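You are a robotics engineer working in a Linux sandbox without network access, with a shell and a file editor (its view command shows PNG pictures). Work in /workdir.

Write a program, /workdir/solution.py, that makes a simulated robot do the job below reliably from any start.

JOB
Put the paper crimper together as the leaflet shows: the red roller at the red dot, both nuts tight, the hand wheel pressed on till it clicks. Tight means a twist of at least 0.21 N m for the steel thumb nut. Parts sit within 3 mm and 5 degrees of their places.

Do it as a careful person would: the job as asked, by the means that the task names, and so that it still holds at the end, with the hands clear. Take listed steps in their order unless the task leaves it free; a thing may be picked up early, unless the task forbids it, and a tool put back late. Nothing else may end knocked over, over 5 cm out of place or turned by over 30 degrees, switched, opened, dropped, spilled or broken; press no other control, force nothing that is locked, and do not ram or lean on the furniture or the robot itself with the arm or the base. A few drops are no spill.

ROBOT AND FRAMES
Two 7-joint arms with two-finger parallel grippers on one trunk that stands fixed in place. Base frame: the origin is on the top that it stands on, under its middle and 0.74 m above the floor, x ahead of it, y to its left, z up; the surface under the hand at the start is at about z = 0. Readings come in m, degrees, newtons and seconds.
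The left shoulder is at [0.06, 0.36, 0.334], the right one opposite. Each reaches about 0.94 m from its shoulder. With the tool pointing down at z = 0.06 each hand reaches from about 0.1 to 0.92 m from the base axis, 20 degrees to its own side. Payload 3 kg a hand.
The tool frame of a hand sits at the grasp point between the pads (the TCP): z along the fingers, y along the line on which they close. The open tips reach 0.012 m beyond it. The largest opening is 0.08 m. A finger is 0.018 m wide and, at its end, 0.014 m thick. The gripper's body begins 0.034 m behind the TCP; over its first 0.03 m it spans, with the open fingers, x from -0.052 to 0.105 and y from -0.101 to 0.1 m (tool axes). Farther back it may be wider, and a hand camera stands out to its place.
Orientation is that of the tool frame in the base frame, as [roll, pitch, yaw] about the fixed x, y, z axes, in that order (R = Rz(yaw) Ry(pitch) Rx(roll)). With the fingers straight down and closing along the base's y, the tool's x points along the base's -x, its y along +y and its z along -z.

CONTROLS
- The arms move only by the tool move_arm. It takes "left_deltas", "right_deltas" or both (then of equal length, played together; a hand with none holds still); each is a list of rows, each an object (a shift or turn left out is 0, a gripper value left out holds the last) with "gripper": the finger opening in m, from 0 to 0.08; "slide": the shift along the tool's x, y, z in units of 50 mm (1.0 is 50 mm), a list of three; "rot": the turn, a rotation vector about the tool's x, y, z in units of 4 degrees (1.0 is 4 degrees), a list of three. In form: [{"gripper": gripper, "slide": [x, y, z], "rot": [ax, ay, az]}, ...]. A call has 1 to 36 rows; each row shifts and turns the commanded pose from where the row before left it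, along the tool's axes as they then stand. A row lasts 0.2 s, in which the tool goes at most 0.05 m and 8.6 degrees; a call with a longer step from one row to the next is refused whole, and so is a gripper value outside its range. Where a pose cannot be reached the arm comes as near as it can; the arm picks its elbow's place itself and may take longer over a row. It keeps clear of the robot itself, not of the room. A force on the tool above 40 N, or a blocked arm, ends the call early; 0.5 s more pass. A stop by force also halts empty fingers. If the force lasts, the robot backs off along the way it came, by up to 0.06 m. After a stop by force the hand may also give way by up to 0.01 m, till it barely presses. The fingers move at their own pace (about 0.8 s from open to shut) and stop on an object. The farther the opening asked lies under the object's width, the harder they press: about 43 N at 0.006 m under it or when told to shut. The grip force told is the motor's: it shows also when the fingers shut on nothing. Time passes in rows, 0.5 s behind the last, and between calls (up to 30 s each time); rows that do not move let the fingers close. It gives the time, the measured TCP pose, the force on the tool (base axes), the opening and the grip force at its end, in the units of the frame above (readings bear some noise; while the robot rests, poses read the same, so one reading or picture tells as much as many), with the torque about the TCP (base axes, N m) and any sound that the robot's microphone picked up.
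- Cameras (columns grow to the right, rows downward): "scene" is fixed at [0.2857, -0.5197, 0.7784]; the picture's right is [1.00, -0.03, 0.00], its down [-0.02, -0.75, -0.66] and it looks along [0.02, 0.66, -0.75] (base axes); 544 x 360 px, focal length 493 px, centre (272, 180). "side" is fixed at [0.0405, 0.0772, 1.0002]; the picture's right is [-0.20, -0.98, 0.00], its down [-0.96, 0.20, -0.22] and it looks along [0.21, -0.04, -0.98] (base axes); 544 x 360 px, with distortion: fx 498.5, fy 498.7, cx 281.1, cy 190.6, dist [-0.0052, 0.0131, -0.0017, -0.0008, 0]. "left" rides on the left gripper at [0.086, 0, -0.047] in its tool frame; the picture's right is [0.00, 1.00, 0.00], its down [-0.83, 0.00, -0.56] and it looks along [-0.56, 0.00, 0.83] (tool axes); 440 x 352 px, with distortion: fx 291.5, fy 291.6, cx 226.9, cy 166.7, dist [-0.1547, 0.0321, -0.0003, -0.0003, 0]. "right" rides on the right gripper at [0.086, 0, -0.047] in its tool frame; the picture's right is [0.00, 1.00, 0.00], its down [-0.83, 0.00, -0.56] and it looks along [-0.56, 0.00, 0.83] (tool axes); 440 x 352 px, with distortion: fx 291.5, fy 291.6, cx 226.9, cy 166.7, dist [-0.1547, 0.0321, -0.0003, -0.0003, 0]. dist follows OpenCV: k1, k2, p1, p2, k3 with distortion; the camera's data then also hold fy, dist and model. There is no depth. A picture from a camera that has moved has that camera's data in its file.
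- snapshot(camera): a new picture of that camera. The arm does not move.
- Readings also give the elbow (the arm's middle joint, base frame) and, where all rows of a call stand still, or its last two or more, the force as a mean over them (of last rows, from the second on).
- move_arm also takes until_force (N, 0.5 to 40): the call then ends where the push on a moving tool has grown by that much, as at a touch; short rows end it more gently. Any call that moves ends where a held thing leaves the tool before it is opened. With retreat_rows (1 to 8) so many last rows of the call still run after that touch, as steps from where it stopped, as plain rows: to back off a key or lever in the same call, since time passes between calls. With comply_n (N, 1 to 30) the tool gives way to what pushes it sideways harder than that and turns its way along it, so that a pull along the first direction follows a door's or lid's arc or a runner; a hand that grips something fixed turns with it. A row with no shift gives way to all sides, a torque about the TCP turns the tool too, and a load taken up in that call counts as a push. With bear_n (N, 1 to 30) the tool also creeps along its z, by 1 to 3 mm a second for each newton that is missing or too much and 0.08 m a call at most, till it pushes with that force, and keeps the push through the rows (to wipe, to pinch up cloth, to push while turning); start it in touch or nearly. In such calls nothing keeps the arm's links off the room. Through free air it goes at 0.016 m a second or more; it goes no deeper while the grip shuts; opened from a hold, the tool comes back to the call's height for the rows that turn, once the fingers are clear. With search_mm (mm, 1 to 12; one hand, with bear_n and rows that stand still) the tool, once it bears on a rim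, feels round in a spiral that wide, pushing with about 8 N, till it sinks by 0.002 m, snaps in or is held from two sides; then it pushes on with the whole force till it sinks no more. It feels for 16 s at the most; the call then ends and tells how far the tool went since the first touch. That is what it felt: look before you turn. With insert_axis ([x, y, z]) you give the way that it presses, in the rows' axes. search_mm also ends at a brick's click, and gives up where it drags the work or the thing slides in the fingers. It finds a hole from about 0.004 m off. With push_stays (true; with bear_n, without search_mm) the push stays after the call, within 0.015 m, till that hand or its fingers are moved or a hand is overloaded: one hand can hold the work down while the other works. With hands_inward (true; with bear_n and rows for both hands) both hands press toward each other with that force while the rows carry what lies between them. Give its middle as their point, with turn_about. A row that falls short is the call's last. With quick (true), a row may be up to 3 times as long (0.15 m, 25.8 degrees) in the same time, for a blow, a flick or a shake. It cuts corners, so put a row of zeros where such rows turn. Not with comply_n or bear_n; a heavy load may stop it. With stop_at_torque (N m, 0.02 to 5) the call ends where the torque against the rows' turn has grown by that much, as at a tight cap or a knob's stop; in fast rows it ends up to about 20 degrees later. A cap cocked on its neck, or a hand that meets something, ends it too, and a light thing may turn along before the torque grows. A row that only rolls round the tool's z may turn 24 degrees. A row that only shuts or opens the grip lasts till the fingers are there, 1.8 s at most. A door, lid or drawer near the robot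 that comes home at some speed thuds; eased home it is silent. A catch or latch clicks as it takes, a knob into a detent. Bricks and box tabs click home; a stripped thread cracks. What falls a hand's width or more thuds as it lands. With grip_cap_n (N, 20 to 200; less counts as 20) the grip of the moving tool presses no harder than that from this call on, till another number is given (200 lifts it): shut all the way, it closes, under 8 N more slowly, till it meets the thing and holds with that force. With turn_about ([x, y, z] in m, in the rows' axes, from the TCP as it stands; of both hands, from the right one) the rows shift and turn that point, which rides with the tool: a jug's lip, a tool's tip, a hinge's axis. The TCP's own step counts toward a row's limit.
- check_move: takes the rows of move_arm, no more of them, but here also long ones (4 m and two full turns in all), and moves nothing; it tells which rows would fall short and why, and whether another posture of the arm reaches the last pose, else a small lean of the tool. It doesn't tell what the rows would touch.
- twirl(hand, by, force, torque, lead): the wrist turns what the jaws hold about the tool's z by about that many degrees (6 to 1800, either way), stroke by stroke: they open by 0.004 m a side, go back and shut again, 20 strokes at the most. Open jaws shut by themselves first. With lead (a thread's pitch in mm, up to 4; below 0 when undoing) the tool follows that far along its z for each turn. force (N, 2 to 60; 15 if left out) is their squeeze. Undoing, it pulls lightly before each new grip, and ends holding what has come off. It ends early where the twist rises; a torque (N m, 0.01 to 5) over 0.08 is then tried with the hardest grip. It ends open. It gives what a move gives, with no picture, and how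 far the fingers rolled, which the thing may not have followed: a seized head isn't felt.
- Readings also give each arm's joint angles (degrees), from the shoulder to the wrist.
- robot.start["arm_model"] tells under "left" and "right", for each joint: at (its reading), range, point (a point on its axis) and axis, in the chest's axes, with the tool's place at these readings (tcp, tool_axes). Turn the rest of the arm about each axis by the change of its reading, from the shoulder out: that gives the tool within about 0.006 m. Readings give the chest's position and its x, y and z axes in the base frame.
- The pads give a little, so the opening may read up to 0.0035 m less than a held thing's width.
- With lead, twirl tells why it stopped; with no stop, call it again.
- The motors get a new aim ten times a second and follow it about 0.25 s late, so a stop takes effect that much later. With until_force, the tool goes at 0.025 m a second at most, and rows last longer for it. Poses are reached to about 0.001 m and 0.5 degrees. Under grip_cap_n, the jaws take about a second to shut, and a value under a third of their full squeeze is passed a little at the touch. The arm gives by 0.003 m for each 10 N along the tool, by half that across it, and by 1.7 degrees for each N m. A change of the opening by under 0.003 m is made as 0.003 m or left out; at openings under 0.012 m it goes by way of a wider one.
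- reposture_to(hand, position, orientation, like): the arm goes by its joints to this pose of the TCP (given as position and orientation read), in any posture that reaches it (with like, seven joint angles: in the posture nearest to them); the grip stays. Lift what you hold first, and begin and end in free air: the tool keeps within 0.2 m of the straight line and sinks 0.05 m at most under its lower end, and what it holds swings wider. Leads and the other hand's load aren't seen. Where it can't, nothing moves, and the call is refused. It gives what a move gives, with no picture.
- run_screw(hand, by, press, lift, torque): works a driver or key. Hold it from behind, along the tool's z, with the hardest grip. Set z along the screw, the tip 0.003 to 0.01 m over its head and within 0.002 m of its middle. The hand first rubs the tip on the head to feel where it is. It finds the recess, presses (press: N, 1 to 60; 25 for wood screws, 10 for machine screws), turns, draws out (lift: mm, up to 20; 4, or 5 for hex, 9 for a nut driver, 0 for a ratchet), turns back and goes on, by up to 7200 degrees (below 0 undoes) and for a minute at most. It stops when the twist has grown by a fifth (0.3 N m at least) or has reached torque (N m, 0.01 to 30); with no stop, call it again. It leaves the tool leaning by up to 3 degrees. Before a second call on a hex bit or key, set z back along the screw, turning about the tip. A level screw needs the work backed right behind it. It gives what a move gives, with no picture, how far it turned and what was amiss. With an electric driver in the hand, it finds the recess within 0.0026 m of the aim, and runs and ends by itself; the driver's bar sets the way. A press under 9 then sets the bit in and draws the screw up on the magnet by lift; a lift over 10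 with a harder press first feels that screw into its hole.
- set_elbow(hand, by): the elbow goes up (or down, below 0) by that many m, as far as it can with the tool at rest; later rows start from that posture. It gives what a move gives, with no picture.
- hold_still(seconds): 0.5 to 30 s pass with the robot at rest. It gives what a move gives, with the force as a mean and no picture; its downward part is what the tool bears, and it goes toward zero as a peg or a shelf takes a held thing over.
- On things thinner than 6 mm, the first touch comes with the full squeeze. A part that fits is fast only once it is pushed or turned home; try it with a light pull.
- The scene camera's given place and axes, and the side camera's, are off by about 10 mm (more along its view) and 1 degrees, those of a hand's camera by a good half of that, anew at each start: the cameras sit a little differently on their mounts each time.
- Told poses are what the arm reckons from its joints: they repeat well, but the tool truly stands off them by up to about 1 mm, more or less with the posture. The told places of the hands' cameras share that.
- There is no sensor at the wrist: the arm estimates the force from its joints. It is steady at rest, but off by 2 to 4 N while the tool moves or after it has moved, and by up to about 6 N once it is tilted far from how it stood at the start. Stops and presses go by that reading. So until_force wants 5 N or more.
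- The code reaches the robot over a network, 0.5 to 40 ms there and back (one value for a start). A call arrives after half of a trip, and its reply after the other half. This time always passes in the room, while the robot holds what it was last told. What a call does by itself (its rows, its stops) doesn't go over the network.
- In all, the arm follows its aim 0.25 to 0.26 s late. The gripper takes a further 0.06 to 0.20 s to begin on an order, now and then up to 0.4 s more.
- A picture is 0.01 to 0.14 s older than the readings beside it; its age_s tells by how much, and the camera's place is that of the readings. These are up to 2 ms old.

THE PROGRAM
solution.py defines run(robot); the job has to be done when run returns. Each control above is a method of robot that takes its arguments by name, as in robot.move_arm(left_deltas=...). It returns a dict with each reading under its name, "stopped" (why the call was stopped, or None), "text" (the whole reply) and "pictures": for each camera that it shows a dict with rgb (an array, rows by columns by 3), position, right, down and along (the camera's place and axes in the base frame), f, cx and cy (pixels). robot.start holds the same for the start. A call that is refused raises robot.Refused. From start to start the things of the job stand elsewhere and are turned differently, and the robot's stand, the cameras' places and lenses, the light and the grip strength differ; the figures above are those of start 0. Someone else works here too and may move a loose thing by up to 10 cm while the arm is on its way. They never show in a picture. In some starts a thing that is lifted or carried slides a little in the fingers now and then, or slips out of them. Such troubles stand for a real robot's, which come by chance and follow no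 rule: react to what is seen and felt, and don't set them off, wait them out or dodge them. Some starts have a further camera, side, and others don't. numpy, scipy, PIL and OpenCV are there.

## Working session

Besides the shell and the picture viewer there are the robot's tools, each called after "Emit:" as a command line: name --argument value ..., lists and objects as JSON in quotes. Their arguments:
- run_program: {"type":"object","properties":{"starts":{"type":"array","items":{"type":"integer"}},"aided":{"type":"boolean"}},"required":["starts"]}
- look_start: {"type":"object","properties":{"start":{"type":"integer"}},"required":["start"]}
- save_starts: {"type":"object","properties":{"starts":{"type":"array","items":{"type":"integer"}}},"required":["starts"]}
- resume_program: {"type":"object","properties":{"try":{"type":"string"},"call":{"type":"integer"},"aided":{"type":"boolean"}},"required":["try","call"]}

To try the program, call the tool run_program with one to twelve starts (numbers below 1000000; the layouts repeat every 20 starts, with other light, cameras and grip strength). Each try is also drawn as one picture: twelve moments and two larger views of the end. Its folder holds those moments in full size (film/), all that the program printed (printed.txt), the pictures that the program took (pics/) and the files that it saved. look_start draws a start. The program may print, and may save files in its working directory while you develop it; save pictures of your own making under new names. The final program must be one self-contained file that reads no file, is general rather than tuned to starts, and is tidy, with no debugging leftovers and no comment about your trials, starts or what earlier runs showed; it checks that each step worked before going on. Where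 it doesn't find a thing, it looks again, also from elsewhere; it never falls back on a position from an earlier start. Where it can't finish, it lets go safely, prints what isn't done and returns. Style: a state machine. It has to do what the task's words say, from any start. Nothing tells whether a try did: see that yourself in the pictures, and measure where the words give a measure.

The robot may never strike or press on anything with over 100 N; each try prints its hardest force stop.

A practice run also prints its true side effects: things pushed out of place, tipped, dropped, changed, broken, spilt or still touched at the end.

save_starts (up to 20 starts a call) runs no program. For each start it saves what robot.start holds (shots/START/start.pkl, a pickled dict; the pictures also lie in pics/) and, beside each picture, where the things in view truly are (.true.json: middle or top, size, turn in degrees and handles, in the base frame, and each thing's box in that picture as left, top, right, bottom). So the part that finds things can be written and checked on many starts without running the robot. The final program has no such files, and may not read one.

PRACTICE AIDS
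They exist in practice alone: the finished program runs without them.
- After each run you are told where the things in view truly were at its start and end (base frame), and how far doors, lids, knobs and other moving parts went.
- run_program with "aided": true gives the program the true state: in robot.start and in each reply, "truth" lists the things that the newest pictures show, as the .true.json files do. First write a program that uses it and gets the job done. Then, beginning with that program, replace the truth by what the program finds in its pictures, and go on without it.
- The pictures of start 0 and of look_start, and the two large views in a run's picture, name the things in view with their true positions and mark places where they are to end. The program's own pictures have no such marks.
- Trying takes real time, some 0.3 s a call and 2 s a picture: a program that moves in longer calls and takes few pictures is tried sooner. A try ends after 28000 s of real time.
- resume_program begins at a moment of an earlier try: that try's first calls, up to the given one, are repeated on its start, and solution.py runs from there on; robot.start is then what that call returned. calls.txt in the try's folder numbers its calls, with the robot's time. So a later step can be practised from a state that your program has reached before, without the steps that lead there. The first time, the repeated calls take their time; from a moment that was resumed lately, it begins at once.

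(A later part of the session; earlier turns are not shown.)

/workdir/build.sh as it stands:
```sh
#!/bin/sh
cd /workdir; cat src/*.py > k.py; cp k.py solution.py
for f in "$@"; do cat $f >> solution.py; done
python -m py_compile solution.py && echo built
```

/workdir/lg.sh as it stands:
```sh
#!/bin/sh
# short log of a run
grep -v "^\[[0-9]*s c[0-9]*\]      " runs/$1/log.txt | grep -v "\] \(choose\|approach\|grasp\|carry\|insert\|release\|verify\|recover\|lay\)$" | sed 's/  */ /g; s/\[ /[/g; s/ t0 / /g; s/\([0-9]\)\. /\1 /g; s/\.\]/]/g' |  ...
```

```bash
cd /workdir && cat src/25_find.py
```

```text
# ---------------------------------------------------------------- finding things

CELL = 2.5 * MM
GRID = np.stack(np.meshgrid(np.arange(*AREA[0], CELL), np.arange(*AREA[1], CELL), [0.0], indexing="ij"), -1)[:, :, 0]


def consensus(views, cue, layers, known=()):
    """For some layers of points: how much the pictures agree that this material is there."""
    total, seen = np.zeros((2, *layers.shape[:-1]), np.float32)
    for view in views:
        shown = view.open_without(known)
        votes = sample(np.dstack([shown * view.cue(cue), shown]), view.project(layers))
        total += votes[..., 0]
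        seen += votes[..., 1]
    return total / (seen + 0.5)


def levels(heights, grid=GRID):
    return np.array([grid + height * Z for height in heights], np.float32)


def rectangles(material, half, count):
    """The best rectangular patches of a map that have these half sides, as (place, yaw)."""
    material = material.copy()
    reach = math.ceil((np.linalg.norm(half) + 12 * MM) / CELL)
    offsets = np.stack(np.mgrid[-reach:reach + 1, -reach:reach + 1], -1) * CELL
    matches = []
    for yaw in range(0, 180, 4):
        beyond = (np.abs(offsets @ about(Z, yaw)[:2, :2]) - half).max(-1)
        inside, around = beyond < 0, (beyond > 3 * MM) & (beyond < 12 * MM)
        matches.append(cv2.filter2D(material, -1, inside / inside.sum() - 0.7 * around / around.sum(),
                                    borderType=cv2.BORDER_CONSTANT))
    match, yaws = np.max(matches, 0), 4 * np.argmax(matches, 0)
    for _ in range(count):
        cell = np.unravel_index(match.argmax(), match.shape)
        if match[cell] < 0.15:
            return
        yield GRID[cell], yaws[cell]
        match[(np.abs((GRID - GRID[cell]) @ about(Z, yaws[cell]))[..., :2] < half + half.min()).all(-1)] = 0


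def guess_slabs(views, shape, known=(), count=1):
    """First guesses of a flat shape's pose on the table."""
    material = consensus(views, shape.cue, levels([2 * shape.boxes[0, 1, 2]]), known)[0]
    return [resting(shape, place, 0.0, yaw=yaw) for place, yaw in rectangles(material, shape.boxes[0, 1, :2], count)]


def peaks(material, width, count):
    """The places of a map's highest hills of about that width."""
    smooth = cv2.GaussianBlur(material, (0, 0), 0.25 * width / CELL)
    tops = np.argwhere((smooth == ndimage.maximum_filter(smooth, round(width / CELL))) & (smooth > 0.2))
    return [GRID[tuple(cell)] for cell in sorted(tops, key=lambda cell: -smooth[tuple(cell)])[:count]]


def floors_under(place, known, margin=0.0):
    """The heights at which something may lie at a place: the table, and the tops of flat things there."""
    floors = {0.0}
    for thing in known:
        if thing.shape in (BASE, PLATE, BLOCK):
            offset = np.abs(thing.pose.local(place * (1, 1, 0) + thing.pose.p[2] * Z))
            floors |= {round(thing.pose.p[2] + high[2], 3) for _, high in thing.shape.boxes
                       if (offset[:2] < high[:2] + margin).all()}
    return sorted(floors)


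def ways_to_lie(shape, place, known):
    """Two lists of guesses for a small round part at a place: the likely ones, and the rest."""
    floors = floors_under(place, known, shape.radius)
    stacked = [2 * other.half for other in (BUSH, NUT, WHEEL)]
    return ([resting(shape, place, floor) for floor in floors + stacked],
            [resting(shape, place, floor, tilt, yaw) for floor in floors for tilt in shape.tilts[1:]
             for yaw in (range(0, 360, 15) if tilt % 180 else [0])])


def ways_to_stand(shape, place, known):
    """As ways_to_lie for a long round part; a roller may stand with its shaft in a hole."""
    floors = floors_under(place, known, 8 * MM)
    floors += [floor - SHAFT for floor in floors if floor > SHAFT and shape is not SLEEVE]
    return ([resting(shape, place, floor, tilt) for floor in floors for tilt in shape.tilts if tilt != 90],)


def ways_to_recline(shape, place, yaw, known):
    """As ways_to_lie for a long round part whose thickest piece lies along yaw: flat, or with one end propped up."""
    middle = shape.rounds[shape.rounds[:, 4].argmax(), 2:4].mean()
    return tuple([resting(shape, place - middle * heading(way), floor, tilt, way) for floor in floors_under(place, known)
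                  for tilt in tilts for way in yaw + np.array([-4, 0, 4, 176, 180, 184])]
                 for tilts in ((90,), (66, 74, 82, 98, 106, 114)))


def guess_rounds(views, shape, known, count):
    """First guesses of a round shape's pose: for each likely place, the ways it may lie there."""
    cue = "grey edges" if shape.cue == "grey" else shape.cue
    alike = [thing for thing in known if thing.shape is LEAFLET
             or thing.shape.is_round and shape.cue in (thing.shape.cue, "grey")]
    if shape.is_small:
        yield from (ways_to_lie(shape, thing.pose.p, known) for thing in known
                    if thing.shape.is_round and not thing.fixed and abs(thing.foot - 2 * shape.half) < 2.5 * MM
                    and floors_under(thing.pose.p, known, thing.shape.radius) == [0.0])
        floors = [0.0, 0.01, 0.018, 0.026] + [thing.top for thing in known if thing.shape is PLATE and thing.fixed]
        material = consensus(views, cue, levels(np.array(floors) + 1.6 * shape.half), alike).max(0)
        yield from (ways_to_lie(shape, place, known) for place in peaks(material, 2 * shape.radius, count))
        return
    maps = consensus(views, cue, levels([shape.radius, 0.04, 0.06, 0.08]), alike)
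    yield from (ways_to_stand(shape, place, known) for place in peaks(maps[1:].mean(0), 2 * shape.radius, count))
    bottom, top = shape.rounds[shape.rounds[:, 4].argmax(), 2:4]
    for place, yaw in rectangles(maps[0], np.array([(top - bottom) / 2, shape.radius]), count):
        yield ways_to_recline(shape, place, yaw, known)


def shown(thing, view, others):
    """Whether most of the thing is in a picture, near enough and not hidden."""
    points = thing.skin[::5]
    return (np.linalg.norm(view.eye.p - thing.pose.p) < 0.45
            and (view.shows(points) & ~behind(points, view.eye.p, others, thing)).mean() > 0.6)


def best_views(thing, views, others, count):
    """The pictures that show most of the thing, and largest."""
    views = [view for view in views if view.shows(thing.skin[::9]).any()]
    worth = [len(visible_edges(thing, view, others)[0]) / np.linalg.norm(view.eye.p - thing.pose.p) for view in views]
    return [views[i] for i in np.argsort(worth)[::-1][:count] if worth[i] > 0]


def colouring(thing, views, others):
    """From 0 to 1: how much of a round thing's thickest part has the colour of its material."""
    x, y, bottom, top, radius = thing.shape.rounds[thing.shape.rounds[:, 4].argmax()]
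    heights = np.linspace(bottom, top, 7)[1:-1]
    points = thing.pose.place(np.vstack([circle(x, y, z, 0.75 * radius, 1.0)[0] for z in heights]))
    votes = [[0.0]]
    for view in views:
        keep = view.shows(points) & ~behind(points, view.eye.p, others, thing)
        votes.append(sample(view.cue(thing.shape.cue), view.project(points))[keep])
    return np.concatenate(votes).mean()


def silhouette(thing, views, others):
    """From 0 to 1: how well a small thing's outline fits the patch of its colour."""
    disc = np.array([(x, y) for x in range(-14, 15) for y in range(-14, 15) if math.hypot(x, y) < 14.5]) / 11
    alike = [other for other in others if other.shape.cue == thing.shape.cue]
    both, either = 0.0, 10.0
    for view in views:
        eye, size = view.eye.p, thing.shape.size
        rays = thing.pose.p + size * disc @ swing(Z, thing.pose.p - eye)[:, :2].T - eye
        front, back = (eye + rays + depth * unit(rays) for depth in (-size / 2, 0.1))
        inside = thing.shape.hides(thing.pose.local(back), thing.pose.local(eye), 0.0)
        keep = view.shows(front) & ~behind(front, eye, others, thing) & (inside | ~behind(back, eye, alike, thing))
        colour = sample(view.cue(thing.shape.cue), view.project(front))
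        both += np.minimum(colour, inside)[keep].sum()
        either += np.maximum(colour, inside)[keep].sum()
    return both / either


def likeness(thing, views, others):
    """From 0 to 1: how well the pictures bear the thing out, in edges and in colour.

    The edges of brass drown in its glints, so there the outline counts as much.
    """
    edges = agreement(thing, views, others)
    if thing.shape.cue == "brass":
        return (edges + ramp(silhouette(thing, views, others), 0.4, 1.0)) / 2
    return edges * min(1.0, 2.5 * colouring(thing, views, others)) if thing.shape.is_round else edges


def overlaps(thing, others):
    """Whether a good part of the thing would lie inside another."""
    points = thing.pose.p + 0.8 * (thing.skin[::3] - thing.pose.p)
    return any(other.shape.holds(other.pose.local(points)).mean() > 0.15
               for other in others if other is not thing and other.shape is not PEG)


def settle(rounds, views, known):
    """Fits the guesses for one place, a list at a time till one is sure, and gives the best or None."""
    shifts = lattice((X, 9 * MM, 1.5 * MM), (Y, 9 * MM, 1.5 * MM))
    views = best_views(max(rounds[0], key=lambda guess: guess.foot), views, known, 7)
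    results = []
    for guesses in rounds if views else ():
        tried = []
        for guess in guesses:
            shift, match = best_shift(guess, shifts, views, known)
            tried.append((match, Thing(guess.shape, guess.pose.shifted(shift))))
        tried = [thing for _, thing in sorted(tried, key=lambda pair: -pair[0]) if not overlaps(thing, known)]
        kinds = {(round(thing.tilt), round(bearing(thing.pose.axis) / 45)): thing for thing in tried[::-1]}
        for thing in dict.fromkeys([*tried[:2], *kinds.values()]):
            fit([thing], [on_floor(thing)], views, known, (2, 1.5, 1, 1))
            thing.score = 0.0 if overlaps(thing, known) else likeness(thing, views, known)
            results.append(thing)
        best = max(results, key=lambda thing: thing.score, default=None)
        if best and best.score > SURE + 0.05:
            return best
    if not results or best.score < 0.8 * SUSPECTED:
        return None
    leaning = [replace(thing) for thing in sorted(results, key=lambda thing: -thing.score)[:4]]
    for thing in leaning:
        fit([thing], [any_way(thing)], views, known, (3, 2, 2, 1.5, 1, 1))
        thing.score = 0.0 if overlaps(thing, known) else likeness(thing, views, known)
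    rival = max(leaning, key=lambda thing: thing.score)
    return rival if rival.score > best.score + 0.08 * (round(best.tilt) in best.shape.tilts) else best


def find_parts(views, shape, known, count, hunches=()):
    """Up to count parts of that shape besides those known, best first. Hunches are parts as they may lie.

    What only one picture of several shows counts for less.
    """
    expected = [([hunch], *(ways_to_lie(shape, hunch.pose.p, known) if shape.is_small else ())) for hunch in hunches]
    if shape.is_round:
        places = guess_rounds(views, shape, known, count + 5)
    else:
        places = (([replace(guess, pose=guess.pose.shifted(floor * Z)) for floor in floors_under(guess.pose.p, known)],)
                  for guess in guess_slabs(views, shape, known, count + 2))
    found = []
    for rounds in itertools.chain(expected, places):
        thing = settle(rounds, views, known)
        if thing and sum(shown(thing, view, known) for view in views) < min(2, len(views)):
            thing.score *= 0.7
        if thing and thing.score > SUSPECTED and not mistaken(thing, views, known):
            found = [other for other in found if other.score > thing.score or not overlaps(other, [thing])]
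            found += [] if overlaps(thing, found) else [thing]
        if sum(other.score > SURE for other in found) >= count:
            break
    return sorted(found, key=lambda thing: -thing.score)[:count]


def mistaken(thing, views, known):
    """Whether an unsure small part is more likely one of another kit: a tile far to the right, or a brass nut."""
    if thing.score > SURE or not thing.shape.is_small:
        return False
    if not upright(thing) and thing.pose.p[1] < known[0].pose.p[1] - KIT_REACH:
        return True
    rival = thing.shape is BUSH and settle([[resting(BRASS_NUT, thing.pose.p, 0.0)]], views, known)
    return bool(rival) and rival.score > thing.score


def find_dot(views, base, known):
    """The side of the base's x (1 or -1) on which the red dot is; None if no dot shows."""
    places = list(itertools.product((1, -1), (1, -1)))
    spots = np.array([circle(15.5 * MM * side, 22 * MM * edge, 9 * MM, 2 * MM)[0] for side, edge in places])
    redness = consensus(views, "red", base.pose.place(spots), [thing for thing in known if thing is not base]).mean(1)
    return places[redness.argmax()][0] if redness.max() > 0.3 + np.sort(redness)[-2] else None


def line_match(views, points, direction, known=()):
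    """How well the pictures show an edge along direction, for each row of points."""
    total, seen = np.zeros((2, *points.shape[:-2]))
    for view in views:
        uv = view.project(points)
        normals = unit(view.project(points + MM * direction) - uv)[..., ::-1] * [1, -1]
        shown = sample(view.open_without(known), uv) * (view.eye.local(points)[..., 2] > 0.05)
        total += (shown * alignment(view, uv, normals)).sum(-1)
        seen += shown.sum(-1)
    return total / (seen + 0.3 * points.shape[-2])


def first_hill(values):
    """The index of the first hill that is nearly as high as the highest."""
    foot = np.argmax(values > 0.6 * values.max())
    return foot + np.argmax(values[foot:foot + 4])


def find_leaflet(views, base, known):
    """The easel behind the base, by its foot line, its two side edges and its green pictures."""
    starts = base.pose.p * (1, 1, 0) + np.arange(0.09, 0.24, MM)[:, None] * X
    yaws = np.arange(-6.0, 6.1, 0.5)
    along = np.array([heading(90 + yaw) for yaw in yaws])[:, None, None]
    match = line_match(views, starts[:, None] + np.linspace(-0.14, 0.14, 30)[:, None] * along, along, known)
    row = match.max(1).argmax()
    R = about(Z, yaws[row]) @ about(Y, LEAFLET_LEAN - 90)
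    length, width = 2 * LEAFLET.boxes[0, 1, :2]
    feet = starts[first_hill(match[row])] + np.arange(-width, width, MM)[:, None] * R[:, 1]
    face = feet[:, None] + np.linspace(0.0, 0.15, 25)[:, None] * R[:, 0]
    sides = ndimage.maximum_filter1d(line_match(views, face, R[:, 0], known), 5)
    green = np.cumsum(consensus(views, "green", face, known).sum(1))
    apart = round(width / MM)
    between = green[apart:] - green[:-apart]
    middle = feet[(sides[apart:] + sides[:-apart] + between / (between.max() + 1e-6)).argmax() + apart // 2]
    return Thing(LEAFLET, Pose(middle + length / 2 * R[:, 0], R), fixed=True)


def find_wall(views, known):
    """The y of the foot of the wall on the left, as far out as the table can be seen."""
    ys = NEAREST_WALLS[1] + np.arange(-0.06, 0.17, MM)
    match = line_match(views, ys[:, None, None] * Y + np.linspace(0.2, 0.6, 40)[:, None] * X, X, known)
    return ys[first_hill(match)]


def find_clutter(views, known):
    """Points of whatever else stands on the bench: all pictures show something unknown there."""
    layers = levels(np.arange(0.015, 0.14, 0.015), GRID[::3, ::3])
    busy = consensus(views, "busy", layers, known) > 0.6
    points = layers[ndimage.binary_opening(np.logical_and.accumulate(busy), np.ones((1, 2, 2)))]
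    apart = cKDTree(np.vstack([thing.skin[:, :2] for thing in known])).query(points[:, :2])[0]
    return points[apart > 0.03]
```

```bash
cd /workdir && cat ed.py && cat src/05_dims.py | head -5 >/dev/null; grep -n "def finger_boxes" -A12 src/*.py | head -30; ./lg.sh 039_start28 330 | grep -n -B6 -A14 "no nut shows"
```

```text
def sub(f,a,b,n=1):
    f='/workdir/src/'+[x for x in __import__('os').listdir('/workdir/src') if x.startswith(f)][0]
    s=open(f).read(); assert s.count(a)==n,(f,a,s.count(a)); open(f,'w').write(s.replace(a,b))
def between(f,a,b,new):
    f='/workdir/src/'+[x for x in __import__('os').listdir('/workdir/src') if x.startswith(f)][0]
    s=open(f).read(); assert s.count(a)==1,(f,a,s.count(a)); i=s.index(a); k=s.index(b,i+len(a)); open(f,'w').write(s[:i]+new+s[k:])
src/10_view.py:6:def finger_boxes(opening):
src/10_view.py-7-    """The two fingers as boxes (low corner, high corner) in the tool frame."""
src/10_view.py-8-    half = opening / 2
src/10_view.py-9-    boxes = []
src/10_view.py-10-    for side in (1, -1):
src/10_view.py-11-        for inner, outer, wide, near, far in ((0.0, 0.015, 0.009, 0.012, -0.008),
src/10_view.py-12-                                              (0.004, 0.022, 0.010, -0.008, -0.018),
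src/10_view.py-13-                                              (0.009, 0.028, 0.011, -0.018, -0.034)):
src/10_view.py-14-            ys = sorted((side * (half + inner), side * (half + outer)))
src/10_view.py-15-            boxes.append(((-wide, ys[0], far), (wide, ys[1], near)))
src/10_view.py-16-    return np.array(boxes)
src/10_view.py-17-
src/10_view.py-18-
78-[873s c357] twist 0.37
79-[874s c359] seating 0.66 nut[408.3 109.2 117 ] s0.64 1
80-[874s c359] seating 0.66 nut[408.3 109.2 117 ] s1.00 1
81-[874s c359] true seat [-0.3 -0.2 0 ] 0
82-[874s c359] PLAN 0s right nut[377.8 -237.4 9 ] s0.30 -> ('thumb nut', 66) cost 4.7 hold [0 0 9.5] | yaw140 pit-0 o41 c4.2 | yaw-0 pit-0 o41 c0.1
83-[874s c359] inspect
84:[892s c377] SETBACK no nut shows where one was expected
85-[895s c379] survey
86-[950s c414] walls [754.6 649 ] dot True base [408.4 175.2 9 ] 90.0 hand wheel[488.2 186.8 13.5] s0.57
87-[950s c414] SETBACK no nut is found
88-[950s c414] survey
89-[968s c426] walls [754.6 649 ] dot True base [408.4 175.2 9 ] 90.0 hand wheel[489 186.1 13.5] s0.57; nut[317.8 428 9 ] s0.63
90-[976s c426] PLAN 8s left nut[317.8 428 9 ] s0.63 -> table[225 40 9] cost 5.2 hold [-1 0 6.4] | yaw50 pit-16 o41 c3.8 | yaw-0 pit-16 o41 c1.2
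91-[982s c432] err [0.5 0.6 0 ]
92-[992s c444] inspect
93-[1001s c460] walls [754.6 649 ] dot True base [408.4 175.2 9 ] 90.0 hand wheel[489 186.1 13.5] s0.57; nut[225.7 39.6 9 ] s0.65
94-[1002s c460] PLAN 0s right nut[225.7 39.6 9 ] s0.65 -> ('thumb nut', 66) cost 1.9 hold [0 0 6.5] | yaw-0 pit-0 o41 c0.2 | yaw-0 pit-0 o41 c0.1
95-[1006s c469] err [-0 1 0]
96-[1015s c481] sag -1.0 [0.2 0.2 -0.3]
97-[1019s c482] over seat [-0.8 -0.2 -0 ]
98-[1019s c482] screw
```

View /workdir/v/a.png

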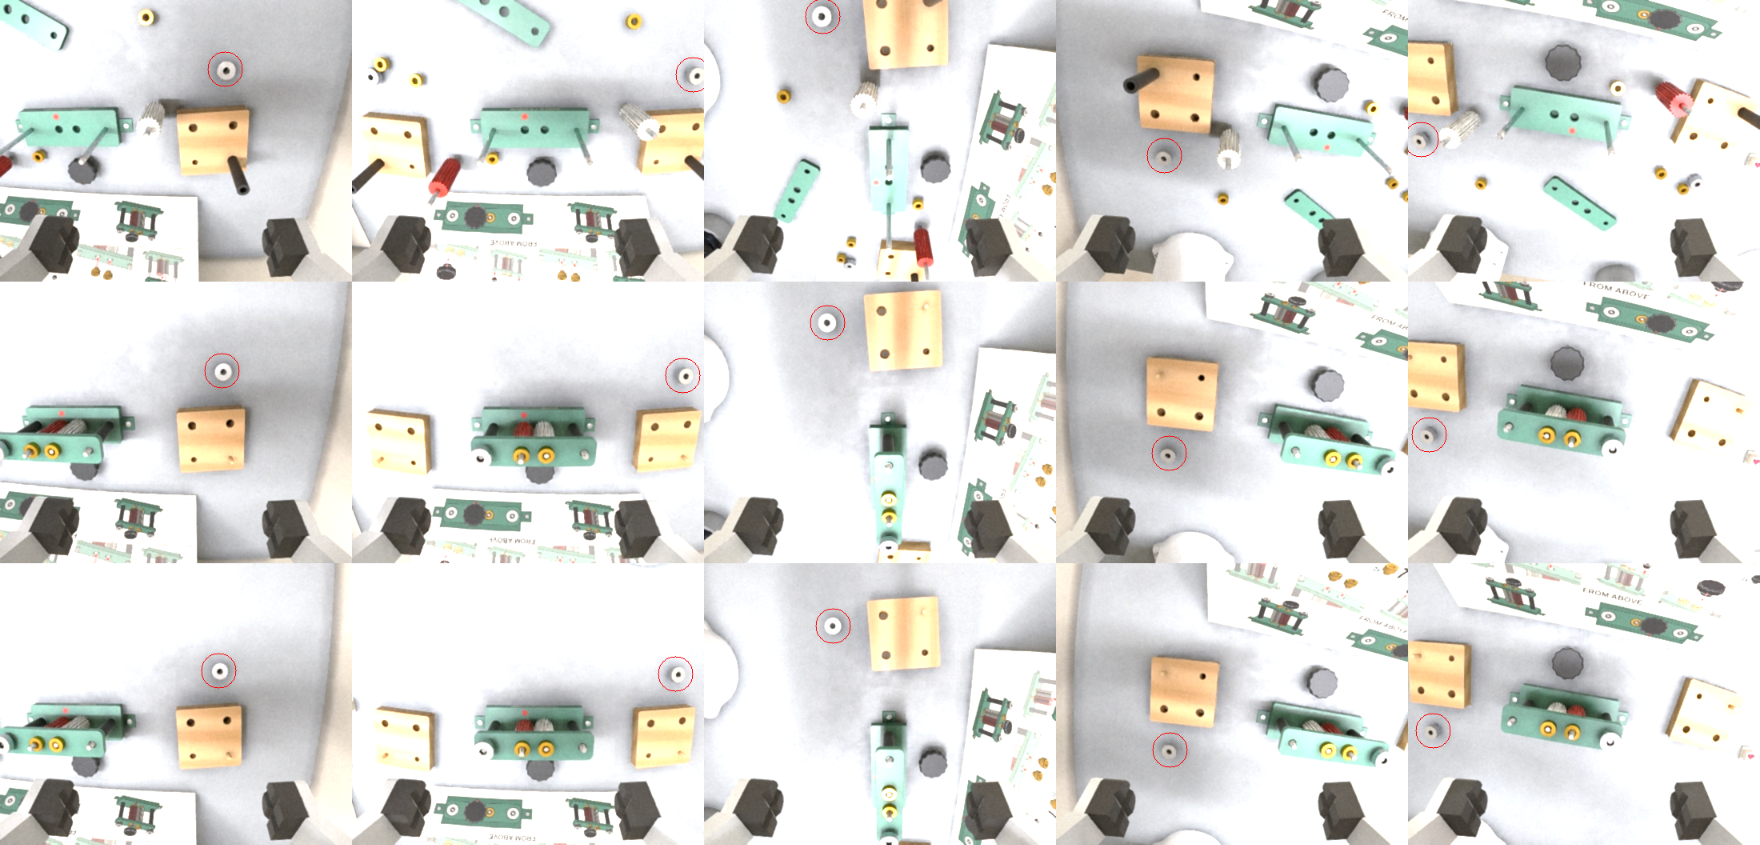

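View /workdir/v/a.png

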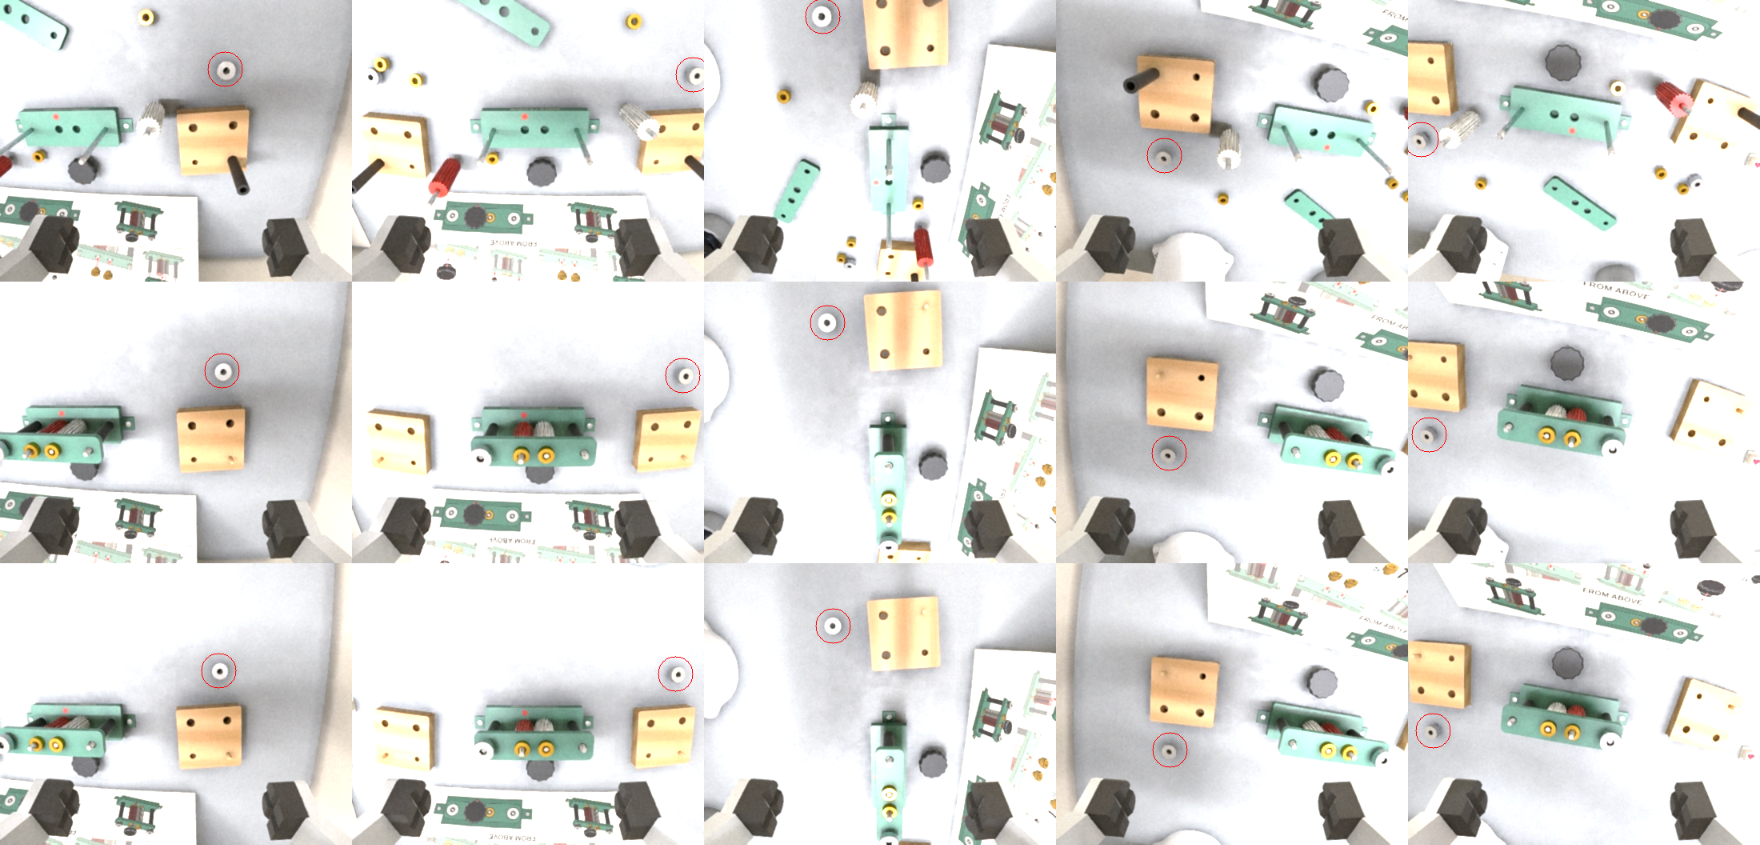

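View /workdir/v/a.png

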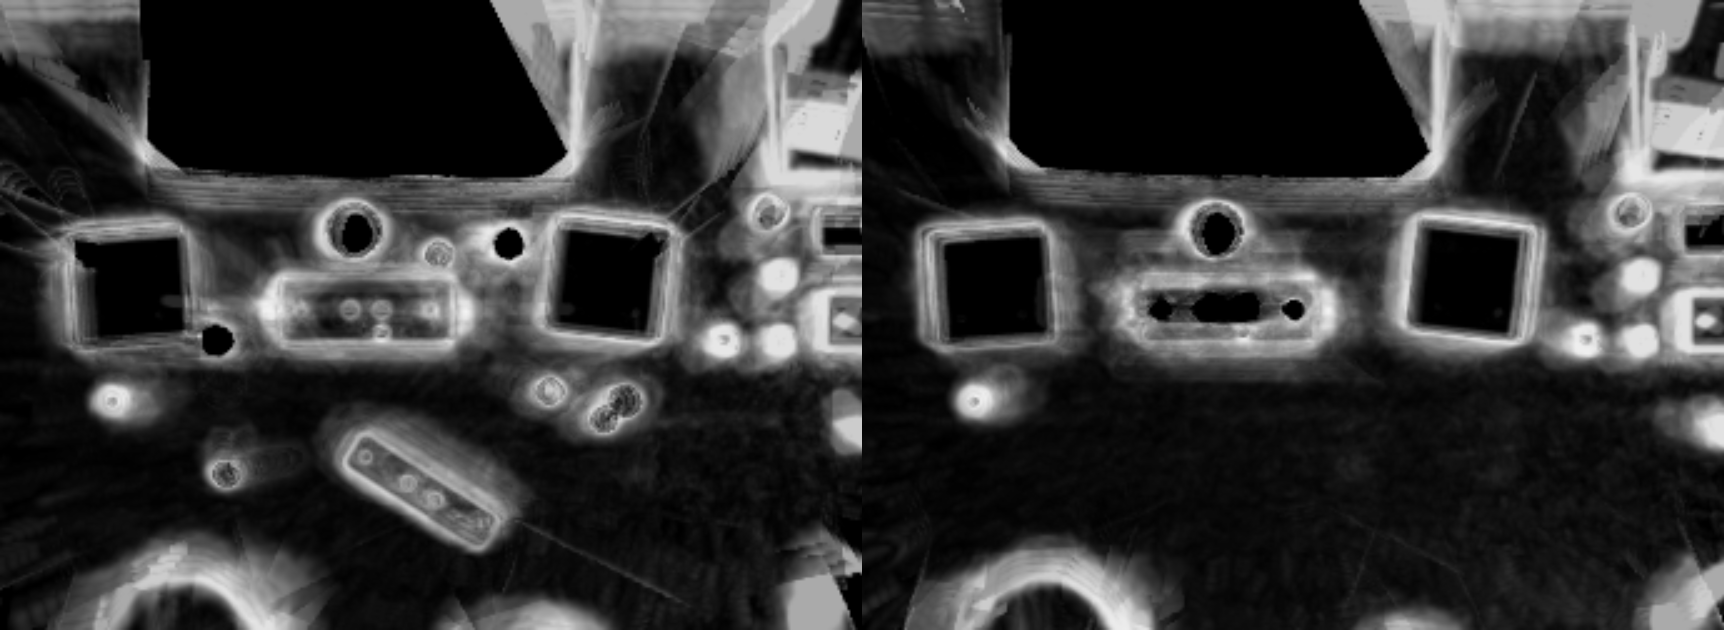

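View /workdir/v/a.png

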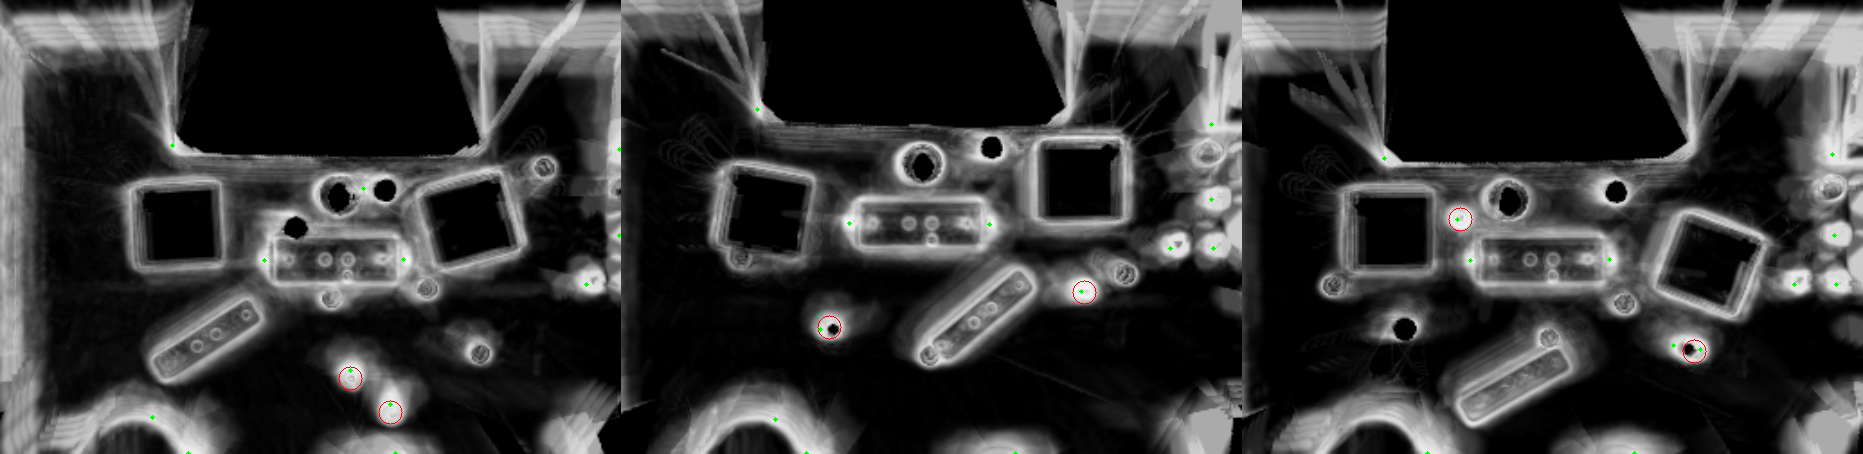

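```bash
cd /workdir && ./build.sh dev.py
```

```text
built
```

Emit:
run_program --starts '[46,49,55,57,51,52]' --aided true

```text
start 46: the program ran to its end; ended at 1400 s after 638 calls; force stops 0; side effects: none; picture: runs/041_start46/film.png
truly, at the start (base frame, m): brass bush middle [0.339, 0.073, 0.026], turned -97.0 degrees; brass bush middle [0.325, 0.215, 0.008], turned 31.0 degrees; spacer sleeve middle [0.42, 0.324, 0.066], turned -87.0 degrees; idle roller middle [0.494, 0.354, 0.055], turned -18.0 degrees; brass bush middle [0.202, -0.097, 0.008], turned -28.0 degrees; brass bush middle [0.328, 0.013, 0.026], turned -115.0 degrees; spacer sleeve middle [0.335, -0.202, 0.066], turned -89.0 degrees; drive roller middle [0.397, 0.003, 0.062], turned -90.0 degrees; bearing plate middle [0.17, 0.092, 0.005], turned 33.0 degrees; steel thumb nut middle [0.197, 0.24, 0.009], turned -135.0 degrees; steel thumb nut middle [0.314, -0.061, 0.009], turned -125.0 degrees; hand wheel middle [0.421, 0.17, 0.014], turned -165.0 degrees; paper crimper leaflet middle [0.582, 0.067, 0.133], turned -88.0 degrees; parts block middle [0.391, 0.291, 0.022], turned -87.0 degrees; brass thumb nut middle [0.458, -0.33, 0.009], turned 90.0 degrees
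truly, at the end (base frame, m): brass bush middle [0.358, 0.091, 0.019], turned 77.0 degrees; brass bush middle [0.358, 0.091, 0.109], turned 2.0 degrees; spacer sleeve middle [0.358, 0.141, 0.058], turned -127.0 degrees; idle roller middle [0.358, 0.091, 0.062], turned -136.0 degrees; brass bush middle [0.358, 0.06, 0.019], turned 144.0 degrees; brass bush middle [0.359, 0.06, 0.109], turned 77.0 degrees; spacer sleeve middle [0.358, 0.009, 0.058], turned 140.0 degrees; drive roller middle [0.359, 0.06, 0.069], turned -90.0 degrees; bearing plate middle [0.358, 0.076, 0.103], turned -90.0 degrees; steel thumb nut middle [0.358, 0.141, 0.117], turned -97.0 degrees; steel thumb nut middle [0.358, 0.009, 0.117], turned 177.0 degrees; hand wheel middle [0.359, 0.06, 0.133], turned -153.0 degrees
lower bush: in place
lower bush: in place
red roller: in place
idle roller: in place
sleeve: in place
sleeve: in place
plate: in place
upper bush: in place
upper bush: in place
thumb nut: in place
grasp: the right hand did not arrive (stopped in row 5 (right hand): the held thing left the tool; the commanded pose is now the measured one)
thumb nut: in place
hand wheel: in place
The crimper is put together.

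start 49: the program ran to its end; ended at 1693 s after 770 calls; force stops 0; side effects: none; picture: runs/041_start49/film.png
truly, at the start (base frame, m): brass bush middle [0.286, 0.323, 0.008], turned 129.0 degrees; brass bush middle [0.457, 0.019, 0.01], turned -60.0 degrees; spacer sleeve middle [0.417, 0.411, 0.066], turned -67.0 degrees; idle roller middle [0.491, 0.267, 0.055], turned -7.0 degrees; brass bush middle [0.407, 0.181, 0.026], turned 15.0 degrees; brass bush middle [0.3, -0.096, 0.018], turned -56.0 degrees; spacer sleeve middle [0.477, -0.079, 0.066], turned -88.0 degrees; drive roller middle [0.512, 0.091, 0.015], turned -11.0 degrees; bearing plate middle [0.284, -0.028, 0.005], turned 115.0 degrees; steel thumb nut middle [0.285, 0.253, 0.009], turned -106.0 degrees; steel thumb nut middle [0.412, 0.047, 0.009], turned 73.0 degrees; hand wheel middle [0.482, 0.137, 0.014], turned -147.0 degrees; paper crimper leaflet middle [0.639, 0.175, 0.133], turned -90.0 degrees; parts block middle [0.444, -0.05, 0.022], turned -88.0 degrees; parts block middle [0.4, 0.371, 0.022], turned -67.0 degrees
truly, at the end (base frame, m): brass bush middle [0.408, 0.16, 0.109], turned 111.0 degrees; brass bush middle [0.408, 0.191, 0.109], turned -141.0 degrees; spacer sleeve middle [0.408, 0.241, 0.058], turned -87.0 degrees; idle roller middle [0.409, 0.191, 0.062], turned 67.0 degrees; brass bush middle [0.408, 0.16, 0.019], turned 41.0 degrees; brass bush middle [0.408, 0.191, 0.019], turned -163.0 degrees; spacer sleeve middle [0.408, 0.109, 0.058], turned -35.0 degrees; drive roller middle [0.408, 0.16, 0.069], turned -34.0 degrees; bearing plate middle [0.408, 0.176, 0.103], turned 90.0 degrees; steel thumb nut middle [0.408, 0.109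, 0.117], turned -151.0 degrees; steel thumb nut middle [0.408, 0.241, 0.117], turned 82.0 degrees; hand wheel middle [0.408, 0.16, 0.133], turned -127.0 degrees
lower bush: in place
lower bush: in place
red roller: in place
idle roller: in place
sleeve: in place
sleeve: in place
approach: the plate is no longer where it was
release: the right hand did not arrive (it fell short)
plate: in place
upper bush: in place
carry: the right arm was stopped on its way (stopped (right hand): the held thing left the tool; the commanded pose is now the measured one)
carry: the left hand did not arrive (stopped in row 5 (left hand): the held thing left the tool; the commanded pose is now the measured one)
upper bush: in place
thumb nut: in place
thumb nut: in place
hand wheel: in place
The crimper is put together.

start 55: the program ran to its end; ended at 1860 s after 919 calls; force stops 0; side effects: none; picture: runs/041_start55/film.png
truly, at the start (base frame, m): brass bush middle [0.183, 0.08, 0.008], turned -61.0 degrees; brass bush middle [0.494, 0.243, 0.008], turned 102.0 degrees; spacer sleeve middle [0.376, 0.362, 0.066], turned -77.0 degrees; idle roller middle [0.391, 0.302, 0.061], turned -77.0 degrees; brass bush middle [0.335, -0.071, 0.008], turned -28.0 degrees; brass bush middle [0.276, 0.008, 0.018], turned 41.0 degrees; spacer sleeve middle [0.468, -0.085, 0.066], turned -87.0 degrees; drive roller middle [0.569, -0.033, 0.015], turned -86.0 degrees; bearing plate middle [0.226, 0.013, 0.005], turned -18.0 degrees; steel thumb nut middle [0.204, 0.225, 0.009], turned 3.0 degrees; steel thumb nut middle [0.48, 0.064, 0.009], turned -16.0 degrees; hand wheel middle [0.478, 0.159, 0.014], turned -75.0 degrees; parts block middle [0.353, 0.325,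 0.022], turned -77.0 degrees; parts block middle [0.436, -0.056, 0.022], turned -87.0 degrees; paper crimper leaflet middle [0.638, 0.248, 0.133], turned -93.0 degrees; brass thumb nut middle [0.508, -0.28, 0.009], turned 90.0 degrees
truly, at the end (base frame, m): brass bush middle [0.408, 0.141, 0.109], turned 38.0 degrees; brass bush middle [0.408, 0.141, 0.019], turned -18.0 degrees; spacer sleeve middle [0.408, 0.191, 0.058], turned 94.0 degrees; idle roller middle [0.408, 0.141, 0.062], turned -26.0 degrees; brass bush middle [0.409, 0.11, 0.109], turned -6.0 degrees; brass bush middle [0.408, 0.11, 0.019], turned 113.0 degrees; spacer sleeve middle [0.408, 0.059, 0.058], turned -37.0 degrees; drive roller middle [0.409, 0.11, 0.069], turned 1.0 degrees; bearing plate middle [0.408, 0.125, 0.103], turned -90.0 degrees; steel thumb nut middle [0.408, 0.191, 0.117], turned -29.0 degrees; steel thumb nut middle [0.408, 0.059, 0.117], turned -11.0 degrees; hand wheel middle [0.57, -0.05, 0.014], turned 129.0 degrees
lower bush: in place
approach: the bush is no longer where it was
lower bush: in place
red roller: in place
idle roller: in place
sleeve: in place
sleeve: in place
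plate: in place
upper bush: in place
upper bush: in place
thumb nut: in place
carry: the right arm was stopped on its way (stopped (right hand): the held thing left the tool; the commanded pose is now the measured one)
grasp: the right hand did not arrive (stopped in row 7 (right hand): the held thing left the tool; the commanded pose is now the measured one)
tighten: the right hand did not arrive (it fell short)
grasp: the right hand did not arrive (stopped in row 7 (right hand): the held thing left the tool; the commanded pose is now the measured one)
choose: there is no way to bring the thumb nut to its place
choose: there is no way to bring the thumb nut to its place
choose: there is no way to bring the thumb nut to its place
choose: there is no way to bring the thumb nut to its place
choose: there is no way to bring the thumb nut to its place
Not done: thumb nut, hand wheel.

start 57: the program ran to its end; ended at 1536 s after 734 calls; force stops 0; side effects: none; picture: runs/041_start57/film.png
truly, at the start (base frame, m): brass bush middle [0.239, 0.182, 0.008], turned -110.0 degrees; brass bush middle [0.334, 0.092, 0.01], turned 94.0 degrees; spacer sleeve middle [0.483, 0.322, 0.066], turned -95.0 degrees; idle roller middle [0.461, 0.121, 0.055], turned 90.0 degrees; brass bush middle [0.412, -0.071, 0.008], turned -18.0 degrees; brass bush middle [0.462, 0.166, 0.008], turned -42.0 degrees; spacer sleeve middle [0.469, -0.163, 0.066], turned -83.0 degrees; drive roller middle [0.431, -0.237, 0.062], turned 158.0 degrees; bearing plate middle [0.185, 0.109, 0.005], turned -13.0 degrees; steel thumb nut middle [0.327, 0.231, 0.009], turned -130.0 degrees; steel thumb nut middle [0.338, -0.049, 0.009], turned 163.0 degrees; hand wheel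 middle [0.491, 0.012, 0.014], turned -166.0 degrees; paper crimper leaflet middle [0.637, 0.061, 0.133], turned -91.0 degrees; parts block middle [0.434, -0.135, 0.022], turned -83.0 degrees; parts block middle [0.449, 0.294, 0.022], turned -95.0 degrees; brass thumb nut middle [0.508, -0.33, 0.009], turned 90.0 degrees
truly, at the end (base frame, m): brass bush middle [0.408, 0.06, 0.019], turned -151.0 degrees; brass bush middle [0.408, 0.061, 0.109], turned 26.0 degrees; spacer sleeve middle [0.408, 0.141, 0.058], turned 125.0 degrees; idle roller middle [0.408, 0.091, 0.062], turned 160.0 degrees; brass bush middle [0.408, 0.091, 0.109], turned 46.0 degrees; brass bush middle [0.408, 0.091, 0.019], turned -151.0 degrees; spacer sleeve middle [0.409, 0.009, 0.058], turned -33.0 degrees; drive roller middle [0.408, 0.06, 0.069], turned 158.0 degrees; bearing plate middle [0.408, 0.076, 0.103], turned -90.0 degrees; steel thumb nut middle [0.408, 0.009, 0.117], turned -155.0 degrees; steel thumb nut middle [0.408, 0.141, 0.117], turned 130.0 degrees; hand wheel middle [0.491, 0.012, 0.014], turned -166.0 degrees
lower bush: in place
lower bush: in place
red roller: in place
idle roller: in place
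sleeve: in place
sleeve: in place
plate: in place
upper bush: in place
upper bush: in place
thumb nut: in place
tighten: the right hand did not arrive (it fell short)
grasp: the right hand did not arrive (stopped in row 7 (right hand): the held thing left the tool; the commanded pose is now the measured one)
choose: there is no way to bring the thumb nut to its place
choose: there is no way to bring the thumb nut to its place
choose: there is no way to bring the thumb nut to its place
choose: there is no way to bring the thumb nut to its place
choose: there is no way to bring the thumb nut to its place
choose: there is no way to bring the thumb nut to its place
choose: there is no way to bring the thumb nut to its place
Not done: thumb nut, hand wheel.

start 51: the program ran to its end; ended at 1303 s after 619 calls; force stops 1, the hardest at 46 N; side effects: none; picture: runs/041_start51/film.png
truly, at the start (base frame, m): brass bush middle [0.224, -0.009, 0.009], turned -123.0 degrees; brass bush middle [0.325, 0.34, 0.008], turned -160.0 degrees; spacer sleeve middle [0.461, 0.317, 0.066], turned -92.0 degrees; idle roller middle [0.556, 0.252, 0.055], turned -160.0 degrees; brass bush middle [0.261, -0.102, 0.008], turned 80.0 degrees; brass bush middle [0.35, -0.146, 0.008], turned 112.0 degrees; spacer sleeve middle [0.472, -0.165, 0.066], turned -107.0 degrees; drive roller middle [0.504, 0.074, 0.062], turned 81.0 degrees; bearing plate middle [0.352, 0.44, 0.005], turned 168.0 degrees; steel thumb nut middle [0.311, 0.08, 0.009], turned 88.0 degrees; steel thumb nut middle [0.224, 0.014, 0.009], turned -115.0 degrees; hand wheel middle [0.493, 0.16, 0.014], turned 177.0 degrees; parts block middle [0.429, 0.287, 0.022], turned -92.0 degrees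; paper crimper leaflet middle [0.637, -0.008, 0.133], turned -90.0 degrees; brass thumb nut middle [0.508, -0.33, 0.009], turned 90.0 degrees; parts block middle [0.451, -0.126, 0.022], turned -107.0 degrees
truly, at the end (base frame, m): brass bush middle [0.408, 0.059, 0.109], turned -154.0 degrees; brass bush middle [0.407, 0.059, 0.019], turned -101.0 degrees; spacer sleeve middle [0.408, 0.141, 0.058], turned -62.0 degrees; idle roller middle [0.408, 0.09, 0.062], turned 90.0 degrees; brass bush middle [0.408, 0.09, 0.109], turned 51.0 degrees; brass bush middle [0.408, 0.09, 0.019], turned 38.0 degrees; spacer sleeve middle [0.409, 0.009, 0.058], turned 123.0 degrees; drive roller middle [0.407, 0.059, 0.069], turned 81.0 degrees; bearing plate middle [0.408, 0.075, 0.103], turned 90.0 degrees; steel thumb nut middle [0.408, 0.009, 0.117], turned 46.0 degrees; steel thumb nut middle [0.408, 0.141, 0.117], turned -156.0 degrees; hand wheel middle [0.408, 0.059, 0.133], turned -42.0 degrees
lower bush: in place
lower bush: in place
red roller: in place
idle roller: in place
sleeve: in place
sleeve: in place
approach: the plate is no longer where it was
plate: in place
grasp: the left hand did not arrive (stopped in row 6 (left hand): the held thing left the tool; the commanded pose is now the measured one)
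upper bush: in place
upper bush: in place
thumb nut: in place
thumb nut: in place
grasp: the fingers did not get the hand wheel
survey: the left hand did not arrive (stopped in row 2 (left hand): the force on the tool passed its limit at 46 N (the readings are from after the stop); the commanded pose is now the measured one)
hand wheel: in place
The crimper is put together.

start 52: the program ran to its end; ended at 1016 s after 450 calls; force stops 0; side effects: none; picture: runs/041_start52/film.png
truly, at the start (base frame, m): brass bush middle [0.36, 0.277, 0.008], turned 10.0 degrees; brass bush middle [0.283, 0.295, 0.008], turned -128.0 degrees; spacer sleeve middle [0.481, 0.358, 0.066], turned -81.0 degrees; idle roller middle [0.314, 0.119, 0.055], turned -112.0 degrees; brass bush middle [0.387, -0.202, 0.009], turned 3.0 degrees; brass bush middle [0.31, -0.108, 0.008], turned -100.0 degrees; spacer sleeve middle [0.486, -0.196, 0.066], turned -81.0 degrees; drive roller middle [0.496, -0.049, 0.062], turned -118.0 degrees; bearing plate middle [0.198, 0.031, 0.005], turned -103.0 degrees; steel thumb nut middle [0.317, 0.172, 0.009], turned -74.0 degrees; steel thumb nut middle [0.323, -0.178, 0.009], turned 8.0 degrees; hand wheel middle [0.484, 0.158, 0.014], turned -157.0 degrees; paper crimper leaflet middle [0.645, -0.001, 0.133], turned -89.0 degrees; parts block middle [0.455, 0.322, 0.022], turned -81.0 degrees; parts block middle [0.451, -0.171, 0.022], turned -81.0 degrees; brass thumb nut middle [0.508, -0.33, 0.009], turned 90.0 degrees
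truly, at the end (base frame, m): brass bush middle [0.408, 0.09, 0.019], turned 130.0 degrees; brass bush middle [0.409, 0.091, 0.109], turned -128.0 degrees; spacer sleeve middle [0.408, 0.141, 0.058], turned -51.0 degrees; idle roller middle [0.409, 0.09, 0.062], turned -41.0 degrees; brass bush middle [0.408, 0.059, 0.109], turned 81.0 degrees; brass bush middle [0.408, 0.059, 0.019], turned 10.0 degrees; spacer sleeve middle [0.408, 0.009, 0.058], turned -30.0 degrees; drive roller middle [0.408, 0.059, 0.069], turned -119.0 degrees; bearing plate middle [0.408, 0.075, 0.103], turned -90.0 degrees; steel thumb nut middle [0.408, 0.009, 0.117], turned -101.0 degrees; steel thumb nut middle [0.408, 0.141, 0.117], turned -19.0 degrees; hand wheel middle [0.408, 0.059, 0.133], turned -17.0 degrees
lower bush: in place
lower bush: in place
red roller: in place
idle roller: in place
sleeve: in place
sleeve: in place
plate: in place
upper bush: in place
upper bush: in place
thumb nut: in place
thumb nut: in place
hand wheel: in place
The crimper is put together.
```

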